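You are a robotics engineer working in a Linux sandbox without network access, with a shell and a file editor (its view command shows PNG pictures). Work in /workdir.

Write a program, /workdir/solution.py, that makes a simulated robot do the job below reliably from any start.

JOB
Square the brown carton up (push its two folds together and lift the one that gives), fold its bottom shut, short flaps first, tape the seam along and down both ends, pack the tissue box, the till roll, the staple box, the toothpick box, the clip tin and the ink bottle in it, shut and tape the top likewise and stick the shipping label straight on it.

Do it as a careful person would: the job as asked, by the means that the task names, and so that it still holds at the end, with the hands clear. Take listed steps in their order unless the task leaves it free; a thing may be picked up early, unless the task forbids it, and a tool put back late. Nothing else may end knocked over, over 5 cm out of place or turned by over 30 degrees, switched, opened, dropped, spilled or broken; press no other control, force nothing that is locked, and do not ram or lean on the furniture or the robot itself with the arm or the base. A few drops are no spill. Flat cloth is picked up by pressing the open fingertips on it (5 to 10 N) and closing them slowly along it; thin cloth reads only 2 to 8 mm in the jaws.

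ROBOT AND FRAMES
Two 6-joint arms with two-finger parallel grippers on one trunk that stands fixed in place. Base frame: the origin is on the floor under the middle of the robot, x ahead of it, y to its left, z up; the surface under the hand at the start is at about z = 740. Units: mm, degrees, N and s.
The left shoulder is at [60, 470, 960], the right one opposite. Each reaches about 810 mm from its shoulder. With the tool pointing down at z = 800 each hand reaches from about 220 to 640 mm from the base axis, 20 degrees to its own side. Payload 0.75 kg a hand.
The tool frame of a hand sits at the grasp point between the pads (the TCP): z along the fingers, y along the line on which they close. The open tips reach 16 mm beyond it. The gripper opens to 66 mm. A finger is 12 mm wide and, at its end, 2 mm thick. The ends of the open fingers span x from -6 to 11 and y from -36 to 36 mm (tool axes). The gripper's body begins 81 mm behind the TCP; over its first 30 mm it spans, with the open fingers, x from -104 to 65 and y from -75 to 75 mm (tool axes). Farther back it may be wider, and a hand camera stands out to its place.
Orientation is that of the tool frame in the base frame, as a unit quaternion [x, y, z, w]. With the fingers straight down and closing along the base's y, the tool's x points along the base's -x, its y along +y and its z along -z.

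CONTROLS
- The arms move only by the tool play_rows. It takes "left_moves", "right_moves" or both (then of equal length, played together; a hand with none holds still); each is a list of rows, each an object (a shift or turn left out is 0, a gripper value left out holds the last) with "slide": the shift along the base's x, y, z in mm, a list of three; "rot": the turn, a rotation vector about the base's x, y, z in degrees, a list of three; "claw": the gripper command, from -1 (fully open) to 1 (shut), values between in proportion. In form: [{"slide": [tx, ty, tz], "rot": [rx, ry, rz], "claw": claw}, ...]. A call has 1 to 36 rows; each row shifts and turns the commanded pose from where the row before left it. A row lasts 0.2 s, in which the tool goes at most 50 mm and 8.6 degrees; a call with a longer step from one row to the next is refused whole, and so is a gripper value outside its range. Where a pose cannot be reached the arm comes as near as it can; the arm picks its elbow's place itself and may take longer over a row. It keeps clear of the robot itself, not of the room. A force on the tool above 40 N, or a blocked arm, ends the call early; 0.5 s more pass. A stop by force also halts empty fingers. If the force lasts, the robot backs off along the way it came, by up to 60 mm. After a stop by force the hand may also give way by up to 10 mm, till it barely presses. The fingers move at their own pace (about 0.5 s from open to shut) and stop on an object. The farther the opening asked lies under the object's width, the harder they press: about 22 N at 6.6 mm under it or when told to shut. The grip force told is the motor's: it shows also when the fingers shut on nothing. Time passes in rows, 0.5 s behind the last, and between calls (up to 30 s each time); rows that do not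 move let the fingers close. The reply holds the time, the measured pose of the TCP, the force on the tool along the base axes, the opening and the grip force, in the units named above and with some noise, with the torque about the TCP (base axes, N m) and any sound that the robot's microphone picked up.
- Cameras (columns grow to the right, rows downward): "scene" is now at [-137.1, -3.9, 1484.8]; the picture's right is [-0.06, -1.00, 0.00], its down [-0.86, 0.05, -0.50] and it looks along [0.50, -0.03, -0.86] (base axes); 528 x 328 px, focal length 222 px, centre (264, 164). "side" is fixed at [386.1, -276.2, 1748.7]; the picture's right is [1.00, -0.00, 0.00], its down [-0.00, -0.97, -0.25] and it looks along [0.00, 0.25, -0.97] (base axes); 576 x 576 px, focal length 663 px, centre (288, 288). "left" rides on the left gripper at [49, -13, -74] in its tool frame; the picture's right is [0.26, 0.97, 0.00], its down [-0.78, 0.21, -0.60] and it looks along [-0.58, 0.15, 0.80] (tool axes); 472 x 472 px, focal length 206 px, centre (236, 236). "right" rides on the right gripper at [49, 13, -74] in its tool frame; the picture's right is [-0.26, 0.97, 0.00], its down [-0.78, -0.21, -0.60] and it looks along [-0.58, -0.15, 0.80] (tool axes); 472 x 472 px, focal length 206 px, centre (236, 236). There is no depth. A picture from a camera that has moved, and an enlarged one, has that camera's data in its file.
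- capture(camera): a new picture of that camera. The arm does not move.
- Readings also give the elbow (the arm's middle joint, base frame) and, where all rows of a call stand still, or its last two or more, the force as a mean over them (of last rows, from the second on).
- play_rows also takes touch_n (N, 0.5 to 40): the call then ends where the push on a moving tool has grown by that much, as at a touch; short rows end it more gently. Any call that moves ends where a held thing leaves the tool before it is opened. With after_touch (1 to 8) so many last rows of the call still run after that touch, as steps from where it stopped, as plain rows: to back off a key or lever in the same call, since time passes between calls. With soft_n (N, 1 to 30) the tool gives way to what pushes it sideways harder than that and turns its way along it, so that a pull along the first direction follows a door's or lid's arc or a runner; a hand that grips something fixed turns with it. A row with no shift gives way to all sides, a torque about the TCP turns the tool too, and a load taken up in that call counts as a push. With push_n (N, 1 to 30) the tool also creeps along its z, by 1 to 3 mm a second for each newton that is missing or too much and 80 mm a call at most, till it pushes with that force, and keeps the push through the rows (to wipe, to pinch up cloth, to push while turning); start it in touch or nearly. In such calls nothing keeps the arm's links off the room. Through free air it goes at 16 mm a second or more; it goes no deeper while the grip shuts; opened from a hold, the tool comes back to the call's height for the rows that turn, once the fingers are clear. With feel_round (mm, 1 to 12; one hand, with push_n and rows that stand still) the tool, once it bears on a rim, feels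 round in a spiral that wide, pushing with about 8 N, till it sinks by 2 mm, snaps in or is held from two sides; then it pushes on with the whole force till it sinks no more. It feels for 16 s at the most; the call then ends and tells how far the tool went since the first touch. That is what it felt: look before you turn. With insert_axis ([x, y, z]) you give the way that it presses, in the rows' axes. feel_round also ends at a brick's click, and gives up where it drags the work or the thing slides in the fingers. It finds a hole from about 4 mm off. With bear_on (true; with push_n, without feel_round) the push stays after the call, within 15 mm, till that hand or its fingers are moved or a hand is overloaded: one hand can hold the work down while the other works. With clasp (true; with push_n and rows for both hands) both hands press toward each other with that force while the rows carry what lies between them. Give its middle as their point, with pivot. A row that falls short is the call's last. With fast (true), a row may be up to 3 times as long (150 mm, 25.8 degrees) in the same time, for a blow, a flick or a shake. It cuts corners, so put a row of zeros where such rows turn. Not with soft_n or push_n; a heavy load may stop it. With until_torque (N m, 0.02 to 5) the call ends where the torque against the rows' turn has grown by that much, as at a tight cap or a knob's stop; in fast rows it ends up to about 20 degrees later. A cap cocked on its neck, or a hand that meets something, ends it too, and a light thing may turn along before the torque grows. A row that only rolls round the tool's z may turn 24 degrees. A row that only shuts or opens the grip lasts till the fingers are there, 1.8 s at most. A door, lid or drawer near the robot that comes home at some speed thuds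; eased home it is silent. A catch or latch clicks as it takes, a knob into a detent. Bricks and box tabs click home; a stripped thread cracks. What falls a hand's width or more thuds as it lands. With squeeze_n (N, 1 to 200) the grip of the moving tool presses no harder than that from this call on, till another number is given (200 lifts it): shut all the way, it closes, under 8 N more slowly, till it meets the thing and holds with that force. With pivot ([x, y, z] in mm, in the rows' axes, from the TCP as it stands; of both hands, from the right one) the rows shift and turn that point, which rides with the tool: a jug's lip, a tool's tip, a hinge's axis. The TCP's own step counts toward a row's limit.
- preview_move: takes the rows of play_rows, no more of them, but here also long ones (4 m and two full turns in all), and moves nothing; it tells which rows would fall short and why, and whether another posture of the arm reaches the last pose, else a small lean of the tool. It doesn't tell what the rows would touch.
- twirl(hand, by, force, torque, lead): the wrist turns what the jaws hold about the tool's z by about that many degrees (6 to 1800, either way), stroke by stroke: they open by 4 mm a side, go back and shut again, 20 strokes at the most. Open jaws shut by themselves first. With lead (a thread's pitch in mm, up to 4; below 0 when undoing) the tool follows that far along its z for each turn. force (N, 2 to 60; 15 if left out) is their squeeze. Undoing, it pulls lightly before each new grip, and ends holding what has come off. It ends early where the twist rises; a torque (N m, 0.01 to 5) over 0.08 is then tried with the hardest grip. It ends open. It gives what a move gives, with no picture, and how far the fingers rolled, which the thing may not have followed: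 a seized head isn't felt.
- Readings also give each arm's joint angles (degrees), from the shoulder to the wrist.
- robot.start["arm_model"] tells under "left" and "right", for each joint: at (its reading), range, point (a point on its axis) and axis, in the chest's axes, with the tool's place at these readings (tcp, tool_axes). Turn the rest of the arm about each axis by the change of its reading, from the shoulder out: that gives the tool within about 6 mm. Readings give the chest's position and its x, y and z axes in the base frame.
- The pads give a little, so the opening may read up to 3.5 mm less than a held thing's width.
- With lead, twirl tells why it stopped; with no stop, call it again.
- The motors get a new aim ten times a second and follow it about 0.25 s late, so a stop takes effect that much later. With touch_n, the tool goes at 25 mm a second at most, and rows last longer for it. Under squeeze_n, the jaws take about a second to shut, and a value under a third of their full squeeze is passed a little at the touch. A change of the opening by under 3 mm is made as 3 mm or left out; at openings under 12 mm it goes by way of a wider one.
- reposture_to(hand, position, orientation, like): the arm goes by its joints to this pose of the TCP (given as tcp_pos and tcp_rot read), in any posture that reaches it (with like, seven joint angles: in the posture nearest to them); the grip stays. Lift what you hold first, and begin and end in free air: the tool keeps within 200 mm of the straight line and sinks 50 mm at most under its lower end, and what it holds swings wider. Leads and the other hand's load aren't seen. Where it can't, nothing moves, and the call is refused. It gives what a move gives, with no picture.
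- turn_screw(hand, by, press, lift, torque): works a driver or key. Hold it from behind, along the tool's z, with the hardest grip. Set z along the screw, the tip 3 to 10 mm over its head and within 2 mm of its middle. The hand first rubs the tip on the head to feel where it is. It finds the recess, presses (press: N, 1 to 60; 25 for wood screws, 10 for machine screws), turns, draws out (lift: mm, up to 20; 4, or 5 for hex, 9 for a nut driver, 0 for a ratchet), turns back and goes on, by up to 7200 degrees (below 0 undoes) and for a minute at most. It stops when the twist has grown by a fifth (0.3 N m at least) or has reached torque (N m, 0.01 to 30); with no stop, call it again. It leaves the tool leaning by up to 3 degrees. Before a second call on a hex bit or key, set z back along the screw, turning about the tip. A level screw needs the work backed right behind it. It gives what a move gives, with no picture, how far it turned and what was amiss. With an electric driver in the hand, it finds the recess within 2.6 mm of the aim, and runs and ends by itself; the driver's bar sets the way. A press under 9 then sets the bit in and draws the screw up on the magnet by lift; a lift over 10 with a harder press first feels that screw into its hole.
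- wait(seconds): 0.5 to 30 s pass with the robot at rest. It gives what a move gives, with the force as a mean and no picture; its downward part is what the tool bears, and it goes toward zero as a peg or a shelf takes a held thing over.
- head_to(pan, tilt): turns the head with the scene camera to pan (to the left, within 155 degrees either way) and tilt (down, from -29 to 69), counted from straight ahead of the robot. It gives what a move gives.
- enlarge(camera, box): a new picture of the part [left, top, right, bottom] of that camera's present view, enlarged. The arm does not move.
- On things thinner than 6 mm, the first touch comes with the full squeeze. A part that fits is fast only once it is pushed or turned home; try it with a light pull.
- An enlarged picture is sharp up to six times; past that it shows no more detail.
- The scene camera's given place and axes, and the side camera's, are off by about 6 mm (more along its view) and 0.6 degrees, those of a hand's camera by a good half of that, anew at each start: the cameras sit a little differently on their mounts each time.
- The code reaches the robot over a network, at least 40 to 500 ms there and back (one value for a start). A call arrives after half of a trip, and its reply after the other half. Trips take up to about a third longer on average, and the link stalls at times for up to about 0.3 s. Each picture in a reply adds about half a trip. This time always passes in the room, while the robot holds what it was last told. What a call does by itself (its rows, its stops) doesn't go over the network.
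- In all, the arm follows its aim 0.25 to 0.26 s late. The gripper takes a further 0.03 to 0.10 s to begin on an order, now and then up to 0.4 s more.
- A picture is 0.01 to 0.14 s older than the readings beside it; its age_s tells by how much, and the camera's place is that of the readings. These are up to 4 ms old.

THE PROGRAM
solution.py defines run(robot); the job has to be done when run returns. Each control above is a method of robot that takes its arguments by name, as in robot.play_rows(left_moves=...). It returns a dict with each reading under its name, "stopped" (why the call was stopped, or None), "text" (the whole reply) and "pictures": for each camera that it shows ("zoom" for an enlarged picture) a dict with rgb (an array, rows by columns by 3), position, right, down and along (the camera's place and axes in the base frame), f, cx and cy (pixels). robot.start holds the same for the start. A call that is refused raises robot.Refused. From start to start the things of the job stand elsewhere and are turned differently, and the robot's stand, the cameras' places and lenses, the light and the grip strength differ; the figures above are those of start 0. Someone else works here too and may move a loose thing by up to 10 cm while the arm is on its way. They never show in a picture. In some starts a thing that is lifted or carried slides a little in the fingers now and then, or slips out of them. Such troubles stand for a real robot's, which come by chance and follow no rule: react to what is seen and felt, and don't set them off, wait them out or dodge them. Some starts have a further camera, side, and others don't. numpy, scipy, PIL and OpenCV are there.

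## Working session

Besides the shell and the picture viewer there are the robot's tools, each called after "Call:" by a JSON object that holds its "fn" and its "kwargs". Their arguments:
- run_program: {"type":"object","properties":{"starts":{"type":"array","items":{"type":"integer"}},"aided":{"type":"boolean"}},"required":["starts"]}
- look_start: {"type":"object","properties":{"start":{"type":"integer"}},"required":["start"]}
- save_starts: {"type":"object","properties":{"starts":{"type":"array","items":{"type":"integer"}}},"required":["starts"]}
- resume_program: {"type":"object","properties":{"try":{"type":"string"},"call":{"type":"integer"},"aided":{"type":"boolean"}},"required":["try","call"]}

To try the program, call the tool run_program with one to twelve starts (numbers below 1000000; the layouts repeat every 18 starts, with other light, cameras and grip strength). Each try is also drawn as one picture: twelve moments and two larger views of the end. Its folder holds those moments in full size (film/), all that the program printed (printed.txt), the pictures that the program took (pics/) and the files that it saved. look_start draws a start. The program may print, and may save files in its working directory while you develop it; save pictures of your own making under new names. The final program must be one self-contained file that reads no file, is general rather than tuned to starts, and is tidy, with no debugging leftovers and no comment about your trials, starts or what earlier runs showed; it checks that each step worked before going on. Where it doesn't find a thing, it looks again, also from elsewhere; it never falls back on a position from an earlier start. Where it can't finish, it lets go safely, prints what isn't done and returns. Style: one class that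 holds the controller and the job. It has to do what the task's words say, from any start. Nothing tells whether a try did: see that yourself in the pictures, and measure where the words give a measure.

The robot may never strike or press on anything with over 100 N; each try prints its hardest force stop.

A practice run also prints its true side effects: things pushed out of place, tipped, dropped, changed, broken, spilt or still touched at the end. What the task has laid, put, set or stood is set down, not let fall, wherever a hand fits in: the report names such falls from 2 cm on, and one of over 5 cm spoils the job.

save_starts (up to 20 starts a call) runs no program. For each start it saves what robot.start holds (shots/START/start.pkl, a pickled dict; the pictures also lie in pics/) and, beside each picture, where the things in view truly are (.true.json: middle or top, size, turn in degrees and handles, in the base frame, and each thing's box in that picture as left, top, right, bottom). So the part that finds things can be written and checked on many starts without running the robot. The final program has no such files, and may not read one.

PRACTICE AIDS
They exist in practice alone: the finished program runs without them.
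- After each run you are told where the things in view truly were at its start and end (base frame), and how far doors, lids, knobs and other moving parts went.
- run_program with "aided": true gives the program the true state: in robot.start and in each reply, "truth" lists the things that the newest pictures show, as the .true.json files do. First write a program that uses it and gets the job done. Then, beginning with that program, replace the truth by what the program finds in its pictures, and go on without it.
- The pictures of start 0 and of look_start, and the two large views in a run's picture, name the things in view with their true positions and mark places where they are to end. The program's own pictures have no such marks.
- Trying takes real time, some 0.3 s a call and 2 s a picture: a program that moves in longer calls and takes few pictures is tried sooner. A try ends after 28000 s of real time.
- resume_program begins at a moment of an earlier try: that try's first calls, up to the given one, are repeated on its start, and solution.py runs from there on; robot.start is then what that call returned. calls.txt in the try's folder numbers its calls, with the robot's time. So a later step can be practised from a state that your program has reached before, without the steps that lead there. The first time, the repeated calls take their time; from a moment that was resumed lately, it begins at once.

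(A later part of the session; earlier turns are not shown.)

View /workdir/out/m.png

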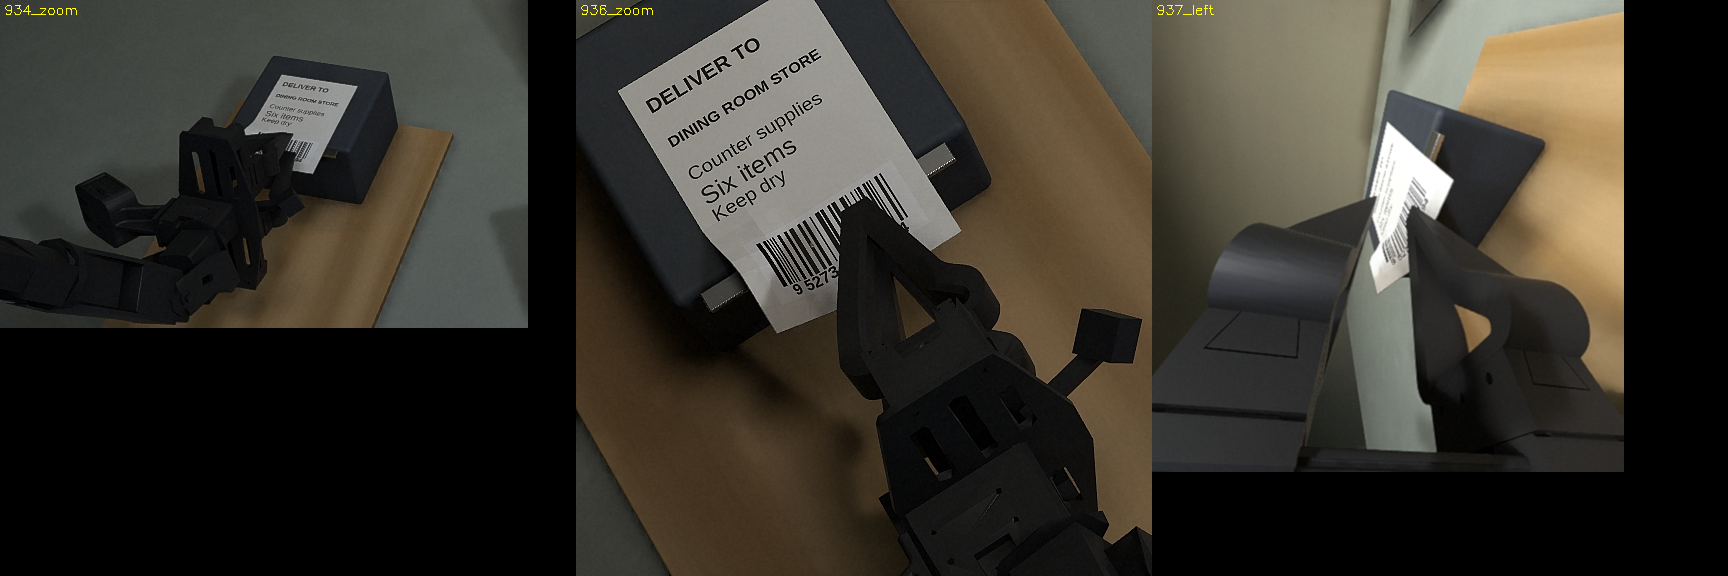

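```bash
cd /workdir && ls src && wc -l src/* && cat src/9_label.py
```

```text
1_math.py
2_shapes.py
2_sight.py
3_motion.py
4_look.py
5_square.py
6_fold.py
7_tape.py
8_pack.py
9_label.py
dev.py
   211 src/1_math.py
   209 src/2_shapes.py
   316 src/2_sight.py
   282 src/3_motion.py
   255 src/4_look.py
   196 src/5_square.py
   173 src/6_fold.py
   237 src/7_tape.py
   222 src/8_pack.py
   159 src/9_label.py
   211 src/dev.py
  2471 total

    # ---- the label ----

    def laying(self, skew, flip, spin, along, across):
        """The left hand's poses for laying the label on a long flap, and the label's place and axes there."""
        p, R = self.on_top(along, across), self.box.R @ Rz(spin)
        return [tip_at(p + R @ (0, *at), R @ Rx(-20) @ axes(Rz(skew) @ Y, flip * Z)) for at in LAYING], p, R

    def plan_label(self):
        """The left hand's poses for peeling the label, and the way to lay it."""
        start, ways = vec(*self.label[:2], FEED) + Rz(self.label[2]) @ (0, PINCH - 57, 0), []
        for skew, flip in product(range(-70, 71, 5), (1, -1)):
            peels, lays = [], []
            for dip in (15, 20, 25):
                pose = tip_at(start, leaning(Rz(self.label[2] + skew) @ Y, 90 - dip, flip * Z))
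                poses = [backed(pose, 35), pose] + [moved(pose, Rz(self.label[2]) @ by) for by in PEELING]
                peels.append((abs(dip - 15), poses, poses))
            for spin, along, across in product((-90, 90), (0, -12, -24, -36), (-40, 40)):
                way = (skew, flip, spin, along, across)
                poses = self.laying(*way)[0]
                lays.append((across / 20 - along / 6, poses + [backed(poses[-1], 45)], way))
            a, peel = self.rate("left", peels, want=14, least=2, opening=20, touching=("label",))
            b, way = self.rate("left", lays, want=14, least=2, opening=12, touching=("carton",))
            ways.append((a + b + (skew / 12) ** 2, peel, way))
        cost, peel, way = min(ways, key=first)
        if cost == np.inf:
            raise NoWay("the left hand finds no way to bring the label to the carton")
        return peel, way

    def peel_label(self):
        """Takes the label off its feeder; tells the way to lay it."""
        self.find_label()
        self.find_box()
        peel, way = self.plan_label()
        self.go("left", peel[0], 20)
        self.settle("left")
        self.make_sure("label", self.find_label)
        self.move("left", *peel[1], step=8)
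        self.settle("left")
        self.grip("left", 0, 200)
        self.follow({"left": peel[2:]}, step=10)
        self.find_box()
        return way

    def find_held_label(self, p, R):
        """How far the held label is beside its place on the carton and turned from it, as the right hand sees it."""
        view, tip = self.see("right"), self.tip("left")
        guesses = [(0, 0, yaw, 24, 34, 34) for yaw in range(-24, 25, 8)]
        quality, x, _ = self.locate("carton", view, lambda x: drooping(tip, R, *x), guesses, (4, 4, 4, 5, 6, 8),
                                    likeness(view, "white", "card"))
        if quality < 0.4:
            raise Moved("the label is not in the hand")
        box = self.fit_box(view, self.box, spread=(4, 4, 0.01, 0.01, 0.01))[1]
        return (tip - p + self.box.middle - box.middle) @ R[:, 0] + x[0], x[2]

    def dab(self, pose):
        self.move("right", *moved(pose, 14 * Z), step=15)
        self.move("right", *pose, step=5)
        self.push["right"] = -8 * Z
        self.stay("right", hold=2)

    def stick_label(self):
        """The left hand lays the label on the carton and the right one presses it down; tells where it should lie."""
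        lay, p, R = self.laying(*self.peel_label())
        self.held["left"] = carried(LABEL_BALLS, vec(0, 0, TIP), lay[0][1].T @ R)
        self.go("left", lay[0])
        self.settle("left")
        self.unload("left")
        ways = []
        for tilt, flip in product(range(-40, 41, 8), (1, -1)):
            S = leaning(-R[:, 1], tilt, -flip * R[:, 0])
            poses = [tip_at(p + R @ at, S) for at in ((0, 58, 110), (0, 38, 0))]
            ways.append((abs(tilt - 20) / 4 - 10 * flip, poses, poses))
        over, press = self.choose("right", "the label", ways, opening=40, touching=("carton",))
        self.go("right", over, 40)
        aside, yaw = self.find_held_label(p, R)
        lay = [tip_at(tcp + S[:, 2] * TIP - aside * R[:, 0], Rz(-yaw) @ S) for tcp, S in lay]
        self.move("left", *lay[0])
        self.settle("left", within=1)
        self.follow({"left": lay[1:]}, step=5)
        self.dab(press)
        self.grip("left", 12)
        self.follow({"left": [backed(lay[-1], 45), moved(backed(lay[-1], 70), 60 * Z)]}, step=8)
        for back in (38, 76):
            self.ease()
            self.shift("right", 14 * Z)
            self.dab(moved(press, -back * R[:, 1]))
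        self.leave_seam("right")
        self.park(*HANDS)
        return vec(*p[:2], heading(R[:, 0]))

    def check_label(self, place):
        self.find_box()
        top = self.on_top(0, 0)
        view, guesses = self.zoom(top, 130), [place + (0, 0, yaw) for yaw in (-12, 0, 12)]
        quality, x, _ = self.locate("carton", view, lambda x: at_place([LABEL], *x, top[2]), guesses, (10, 10, 5),
                                    likeness(view, "white", "card"))
        if quality < 0.45 or abs(wrap(x[2] - heading(self.box.R[:, 1]), 180)) > 8:
            raise Trouble("the label does not lie straight on the carton")

    def label_box(self):
        for _ in range(4):
            with suppress(Moved):
                return self.check_label(self.stick_label())
            self.let_go()
        raise Trouble("the label does not stay in the fingers")

    # ---- the job ----

    def attempt(self, step, *args):
        """Takes a step; and again if the thing that it is about has moved."""
        for _ in range(3):
            with suppress(Moved):
                return step(*args)
        return step(*args)

    def get_bearings(self):
        self.swing_to({h: PARK for h in HANDS})
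        self.calibrate()
        self.park(*HANDS)
        self.survey()

    def set_down(self, h):
        """Lowers what a hand holds onto whatever is under it."""
        for _ in range(8):
            gap = self.room(h, [self.posture[h]])[0]
            if gap > 4:
                self.shift(h, -gap * Z, step=15)
        self.touch_down(h, most=60)
        self.unload(h)
        self.grip(h, 66)

    def give_up(self):
        """Sets down what the hands hold and takes them out of the way, as far as that can be done."""
        for h in reversed(HANDS):
            with suppress(Exception):
                self.leave_seam(h)
                if len(self.held[h]):
                    self.set_down(h)
        with suppress(Exception):
            self.let_go()

    def work(self):
        steps = [("find the things", self.get_bearings), ("square the carton up", self.square_up),
                 ("fold the bottom shut", self.shut), ("tape the bottom", self.tape),
                 ("turn the carton over", self.turn_over), ("pack the goods", self.pack),
                 ("fold the top shut", self.shut), ("tape the top", self.tape), ("stick the label on", self.label_box)]
        for k, (_, step) in enumerate(steps):
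            try:
                step()
            except Exception as why:
                self.give_up()
                print(f"Stopped: {why}. Not done: " + ", ".join(name for name, _ in steps[k:]) + ".")
                return
        print("The carton is packed, taped and labelled.")


def run(robot):
    Packer(robot).work()
```

```bash
cd /workdir && cat src/3_motion.py
```

```text
class Packer:
    """The controller and the job."""

    def __init__(self, robot):
        self.robot = robot
        self.last = robot.start
        self.zero = {h: np.zeros(6) for h in HANDS}
        self.foot = {h: np.eye(3) for h in HANDS}
        self.things = {"table": [standing(700, 0, 0, (1100, 3000, 100), TABLE - 100)],
                       "trunk": [standing(-110, 0, 0, (600, 1240, 93)), standing(-150, 0, 0, (160, 200, 900))]}
        self.held, self.load, self.point = {}, {}, {}
        self.aim, self.goal, self.posture, self.lag, self.trim, self.push = {}, {}, {}, {}, {}, {}
        self.goods, self.forms, self.doubt, self.packed = {}, dict(GOODS), dict.fromkeys(GOODS, 0), []
        self.mount = {"scene": np.zeros(6)}
        self.gains = {}
        for h in HANDS:
            self.unload(h)
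            self.resync(h)
            (p, R), camera = self.pose(h), view_of(robot.start["pictures"][h])
            self.mount[h] = np.r_[(camera.p - p) @ R, turn_of(R.T @ camera.R)]

    # ---- motion ----

    def call(self, name, **args):
        reply = getattr(self.robot, name)(**args)
        if "left_tcp_pos" in reply:
            self.last = reply
        return reply

    def forward(self, h, q):
        return chain(h, q, self.foot[h])[2:]

    def inverse(self, h, p, R, near=None):
        return inverse(h, p, R, near, self.foot[h])

    def joints(self, h):
        """The true posture: the readings put right by the calibration."""
        coarse = np.delete(vec(*self.last[h + "_joint angles"]), 2)
        R = Rotation.from_quat(self.last[h + "_tcp_rot"]).as_matrix()
        fine = inverse(h, vec(*self.last[h + "_tcp_pos"]), R, coarse)
        return (coarse if fine is None or np.abs(fine - coarse).max() > 2 else fine) + self.zero[h]

    def pose(self, h):
        return self.forward(h, self.joints(h))

    def tip(self, h):
        p, R = self.pose(h)
        return p + R @ self.point[h]

    def opening(self, h):
        return float(self.last[h + "_opening"])

    def unload(self, h):
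        """Takes the hand to be empty."""
        self.held[h], self.load[h], self.point[h] = np.zeros((0, 4)), np.zeros((2, 3)), vec(0, 0, TIP)

    def resync(self, h):
        """Take the arm's command to be where it stands."""
        q = self.joints(h)
        self.posture[h], self.goal[h] = q, self.forward(h, q)
        self.lag[h], self.trim[h], self.push[h] = np.zeros(6), np.zeros(6), np.zeros(3)
        self.aim[h] = chain(h, q - self.zero[h] - sag(h, q))[2:]

    def row_to(self, h, q):
        """The step of the command that brings the arm to a true posture."""
        self.lag[h] = np.clip(self.lag[h] + 1.5 * (q - self.posture[h]), -JOINT_FRICTION, JOINT_FRICTION)
        self.posture[h] = q
        lead = self.lag[h] + self.trim[h] + wind_up(h, q, self.push[h], self.point[h]) + wind_up(h, q, *self.load[h])
        p, R = chain(h, q - self.zero[h] - sag(h, q) + lead)[2:]
        slide, rot = p - self.aim[h][0], turn_of(R @ self.aim[h][1].T)
        k = min(1.0, 49.5 / max(norm(slide), 1e-9), 8.5 / max(norm(rot), 1e-9))
        self.aim[h] = (self.aim[h][0] + k * slide, turn(k * rot) @ self.aim[h][1])
        return {"slide": (k * slide).tolist(), "rot": (k * rot).tolist()}

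    def take_stop(self, moving, why):
        """A stop sets both arms' commands to where they stand; a hand that held still takes up its push again."""
        pushes = {h: push for h, push in self.push.items() if h not in moving and push.any()}
        for h in HANDS:
            self.resync(h)
        if pushes:
            self.push.update(pushes)
            self.stay(*pushes)
        for h in moving:
            if len(self.held[h]) and "left the tool" in why:
                self.unload(h)
                raise Moved(f"a thing has slipped out of the {h} hand")

    def play(self, postures, jaws=None, hold=0, **options):
        """Runs through lists of postures, one a row; tells why it was stopped, if it was."""
        count = len(next(iter(postures.values())))
        postures = {h: list(qs) + [qs[-1]] * hold for h, qs in postures.items()}
        for start in range(0, count + hold, 36):
            rows = {h: [self.row_to(h, q) for q in qs[start:start + 36]] for h, qs in postures.items()}
            for h, opening in (jaws or {}).items():
                rows[h][0]["claw"] = 1 - 2 * min(opening, 66) / 66
            reply = self.call("play_rows", **{h + "_moves": r for h, r in rows.items()}, **options)
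            if reply["stopped"]:
                self.take_stop(postures, reply["stopped"])
                return reply["stopped"]
        for h in postures:
            self.goal[h] = self.forward(h, self.posture[h])
        return None

    def trace(self, paths, step=25.0, swing=6.0):
        """Postures along straight lines through lists of tool poses."""
        at = {h: self.goal[h] for h in paths}
        out = {h: [self.posture[h]] for h in paths}
        for poses in zip(*paths.values()):
            legs = {h: (p - at[h][0], turn_of(R @ at[h][1].T)) for h, (p, R) in zip(paths, poses)}
            n = math.ceil(max(1e-3, *(max(norm(d) / step, norm(r) / swing) for d, r in legs.values())))
            for h, (d, r) in legs.items():
                for k in range(1, n + 1):
                    q = self.inverse(h, at[h][0] + d * k / n, turn(r * k / n) @ at[h][1], out[h][-1])
                    if margin(q) < -1:
                        raise Trouble(f"the {h} arm does not reach {np.round(at[h][0] + d * k / n)}")
                    out[h].append(q)
            at = dict(zip(paths, poses))
        return {h: qs[1:] for h, qs in out.items()}

    def follow(self, paths, step=25.0, swing=6.0, **options):
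        return self.play(self.trace(paths, step, swing), **options)

    def move(self, h, p=None, R=None, opening=None, **options):
        pose = (self.goal[h][0] if p is None else p, self.goal[h][1] if R is None else R)
        return self.follow({h: [pose]}, jaws=None if opening is None else {h: opening}, **options)

    def shift(self, h, d, **options):
        return self.move(h, self.goal[h][0] + d, **options)

    def stay(self, *hands, hold=1):
        return self.play({h: [self.posture[h]] for h in hands}, hold=hold)

    def ease(self, *hands):
        """From their next move on, these hands (or both) push no more."""
        for h in hands or HANDS:
            self.push[h] = np.zeros(3)

    def grip(self, h, opening, squeeze=None):
        """Sets the jaws to an opening in mm, or shuts them with a squeeze in N."""
        self.play({h: [self.posture[h]]}, jaws={h: opening}, hold=2, **({"squeeze_n": squeeze} if squeeze else {}))
        return self.opening(h)

    def pinch_flap(self, h):
        """Lets a flap come into line with the pads before they press on it; tells whether they hold it."""
        self.grip(h, 4)
        return self.grip(h, 0, 14) > 0.8

    def release_flap(self, h, opening):
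        """A fingertip's edge may have dug into the card; a light pinch of the relaxed flap frees it."""
        self.grip(h, 12)
        self.grip(h, 2)
        self.grip(h, opening)

    def settle(self, *hands, within=1.5, tries=3):
        """In free air, corrects the command till the tool stands at its goal."""
        for _ in range(tries):
            off = [h for h in hands if norm(self.pose(h)[0] - self.goal[h][0]) > within]
            if not off:
                break
            for h in off:
                miss = self.posture[h] - self.joints(h)
                lag = np.where(np.abs(miss) > 0.12, 0.8 * np.sign(miss) * JOINT_FRICTION, self.lag[h])
                self.trim[h] = np.clip(self.trim[h] + 0.8 * miss, -6, 6)
                self.lag[h] = lag
            self.play({h: [self.posture[h]] for h in off})

    def touch_down(self, *hands, most=16):
        """Lowers hands in small steps till they bear on something."""
        for _ in range(most // 2):
            was = {h: self.tip(h)[2] for h in hands}
            self.follow({h: [moved(self.goal[h], -2 * Z)] for h in hands})
            for h in was:
                if was[h] - self.tip(h)[2] < 0.5 and self.pose(h)[0][2] - self.goal[h][0][2] > 2:
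                    self.goal[h] = moved(self.goal[h], Z * (self.pose(h)[0] - self.goal[h][0]))
                    self.posture[h] = self.inverse(h, *self.goal[h], self.posture[h])
                    hands = [other for other in hands if other != h]
            if not hands:
                return True
        return False

    def swing_to(self, targets, **options):
        """Takes arms through free air to postures, by their joints."""
        n = 1
        for h, q in targets.items():
            way = [self.forward(h, self.posture[h] + (q - self.posture[h]) * k / 8) for k in range(9)]
            for (p0, R0), (p1, R1) in zip(way, way[1:]):
                n = max(n, math.ceil(8 * max(norm(p1 - p0) / 40, norm(turn_of(R1 @ R0.T)) / 7.5)))
        return self.play({h: [self.posture[h] + (q - self.posture[h]) * k / n for k in range(1, n + 1)]
                          for h, q in targets.items()}, **options)

    # ---- planning ----

    def balls(self, h, q=None, opening=None):
        tool = np.vstack([hand_balls(h, self.opening(h) if opening is None else opening), self.held[h]])
        return arm_balls(h, self.posture[h] if q is None else q, self.foot[h], tool)

    def room(self, h, postures, opening=None, touching=(), others=None):
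        """The least clearance of an arm in each posture. Fingers and what they hold may be touching some things."""
        tool = np.vstack([hand_balls(h, self.opening(h) if opening is None else opening), self.held[h]])
        balls = np.array([arm_balls(h, q, self.foot[h], tool) for q in postures])
        flat = balls.reshape(-1, 4)
        gap = gaps(flat, [b for name, bs in self.things.items() if name not in touching for b in bs])
        arms = [self.balls(HANDS[h == "left"], q) for q in others or [None]]
        gap = np.minimum(gap.reshape(len(postures), -1).min(1), [apart(a, b) - 12 for a, b in zip(balls, cycle(arms))])
        touched = [b for name in touching for b in self.things.get(name, [])]
        if touched:
            body = np.delete(balls, np.r_[:FINGER_BALLS, len(tool) - len(self.held[h]):len(tool)], 1)
            gap = np.minimum(gap, gaps(body.reshape(-1, 4), touched).reshape(len(postures), -1).min(1))
        return gap

    def rate(self, h, ways, want=20.0, least=0.0, **where):
        """Of ways, each (cost, poses, key), the whole cost and the key of the cheapest that is in reach and clear."""
        rated = []
        for cost, poses, key in ways:
            qs = [None]
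            for pose in poses:
                qs.append(self.inverse(h, *pose, qs[-1]))
                if slack(qs[-1]) < 2:
                    break
            else:
                tight = max(0, 20 - min(map(slack, qs[1:])))
                rated.append((cost + tight ** 2 / 12 + np.abs(qs[1] - self.posture[h]).max() / 60, qs[1:], key))
        best = (np.inf, None)
        for cost, qs, key in sorted(rated, key=first):
            if cost > best[0]:
                break
            room = self.room(h, qs, **where).min()
            cost += 60 * (max(0, want - room) / (want - least)) ** 2
            if room > least and cost < best[0]:
                best = (cost, key)
        return best

    def choose(self, h, what, ways, **how):
        cost, key = self.rate(h, ways, **how)
        if cost == np.inf:
            raise NoWay(f"the {h} hand finds no way to {what}")
        return key

    def route(self, h, q):
        """Postures by which an arm gets to q clear of everything."""
        def lifted(q):
            p, R = self.forward(h, q)
            home = unit((shoulder(h) - p) * (1, 1, 0))
            shifts = [-R[:, 2] * 60]
            shifts += [Z * a + home * b for a, b in ((60, 20), (130, -10), (130, 60), (70, 130), (220, 140))]
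            return [[]] + [[c] for c in (self.inverse(h, p + d, R, q) for d in shifts) if slack(c) > 0]

        start = self.posture[h]
        ends = self.room(h, [start, q])
        routes = [[start] + a + via + b + [q] for via in ([], [PARK]) for a in lifted(start) for b in lifted(q)]
        best = (np.inf, None)
        for way in sorted(routes, key=lambda w: sum(norm((a - b)[:5] * (3, 3, 2, 1, 1)) for a, b in zip(w, w[1:]))):
            qs = np.vstack([np.linspace(a, b, 2 + int(np.abs((a - b) * (9, 9, 8, 3, 3, 2)).max() / 20))
                            for a, b in zip(way, way[1:])])
            gone = np.r_[0, np.cumsum(np.linalg.norm(np.diff([self.forward(h, c)[0] for c in qs], axis=0), axis=1))]
            need = np.minimum(25, np.minimum(ends[0] + gone / 6, ends[1] + (gone[-1] - gone) / 6) - 3)
            lack = (need - self.room(h, qs)).max()
            if lack <= 0:
                return way[1:]
            best = min(best, (lack, way), key=first)
        if best[0] > 15:
            raise NoWay(f"the {h} arm finds no clear way")
        return best[1][1:]

    def go(self, h, pose, opening=None):
        """Takes an arm through free air to a tool pose or a posture."""
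        q = self.inverse(h, *pose) if len(pose) == 2 else pose
        if margin(q) < 0:
            raise Trouble(f"the {h} arm does not reach {np.round(pose[0])}")
        for via in self.route(h, q):
            if self.swing_to({h: via}, jaws=None if opening is None or via is not q else {h: opening}):
                raise Trouble(f"the {h} arm was stopped on its way")
        if np.abs(self.trim[h] + q - self.joints(h)).max() > 2:
            self.resync(h)
            self.swing_to({h: q})

    def park(self, *hands):
        for h in hands:
            if np.abs(self.posture[h] - PARK).max() > 1:
                self.go(h, PARK)
```

```bash
cd /workdir && grep -n "FEED\|PINCH\|PEELING\|LAYING" src/*.py | head -20; cat tools/ed.py; cat c.sh s.sh; sed -n 855,880p runs/138_start206/calls.txt | cut -c1-200
```

```text
src/1_math.py:19:TABLE, MAT, FEED = 740.0, 748.0, 823.0
src/2_shapes.py:163:PINCH = 16
src/2_shapes.py:164:PEELING = ((0, 0, 35), (0, -20, 60), (0, -35, 100))
src/2_shapes.py:165:LAYING = ((-29, 80), (-29, 56), (-35, 40), (-39, 25), (-40, 14))
src/2_sight.py:32:LABEL, FEEDER = slab(0, 0, 76, 114, 0, 0.5), slab(0, 30.5, 118.5, 107.5, -75, -2)
src/2_sight.py:44:        p = p + S[:, 1] * (38 if k else 38 - PINCH + ahead)
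src/4_look.py:171:        self.label = self.seek("label", self.label, [([LABEL, FEEDER], [(0, 0, 0)], ALL_ROUND)],
src/4_look.py:172:                               lambda x, y, yaw: (vec(x, y, FEED), Rz(yaw)), ["white"])[:3]
src/4_look.py:174:        self.things["label"] = [standing(x, y, self.label[2], (120, 116, FEED - MAT), MAT),
src/4_look.py:175:                                standing(*self.label, (76, 114, 1), FEED)]
src/9_label.py:7:        return [tip_at(p + R @ (0, *at), R @ Rx(-20) @ axes(Rz(skew) @ Y, flip * Z)) for at in LAYING], p, R
src/9_label.py:11:        start, ways = vec(*self.label[:2], FEED) + Rz(self.label[2]) @ (0, PINCH - 57, 0), []
src/9_label.py:16:                poses = [backed(pose, 35), pose] + [moved(pose, Rz(self.label[2]) @ by) for by in PEELING]
def sub(f,a,b,n=1):
    f='/workdir/src/'+f+'.py'; s=open(f).read(); assert s.count(a)>=1,(f,a); open(f,'w').write(s.replace(a,b) if n==0 else s.replace(a,b,n))
def cut(f,a,b,new):
    f='/workdir/src/'+f+'.py'; s=open(f).read(); i=s.index(a); j=s.index(b,i+1) if b else len(s); open(f,'w').write(s[:i]+new+s[j:])
#!/bin/bash
# clean build
cd /workdir; cat src/[0-9]*.py > solution.py; python3 -m py_compile solution.py; python3 -m pyflakes solution.py 2>/dev/null; wc -l solution.py
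#!/bin/bash
# s.sh RUN : short summary of a batch
cd /workdir; for d in runs/$1_*; do echo "== ${d#*start}: $(grep -h -e "tape [0-9]" -e "^label" -e ABORT -e STOP -e CRASH -e "ALL DONE" -e "prise.*False" -e HEARD -e MOVED $d/log.txt | sed 's/stopped in row//; s/: the held thing left.*/ left/; s/tape 9\{21\}/T/; s/^ *//; s/ hand)/)/' | cut -c1-170 | tr '\n' ';')"; done
855 1511.5 s enlarge
856 1520.4 s play_rows
857 1522.4 s play_rows
858 1525.0 s play_rows
859 1525.9 s play_rows
860 1526.9 s play_rows
861 1527.9 s play_rows
862 1528.2 s enlarge
863 1531.1 s play_rows
864 1532.1 s play_rows
865 1533.1 s play_rows
866 1534.7 s play_rows
867 1536.1 s play_rows
868 1539.5 s play_rows
869 1539.7 s enlarge
870 1541.8 s play_rows
871 1549.9 s play_rows
872 1552.9 s play_rows
873 1554.5 s play_rows
874 1555.5 s play_rows
875 1556.4 s play_rows
876 1557.4 s play_rows
877 1560.6 s play_rows
878 1560.9 s capture
879 1562.7 s play_rows
880 1564.1 s play_rows
```

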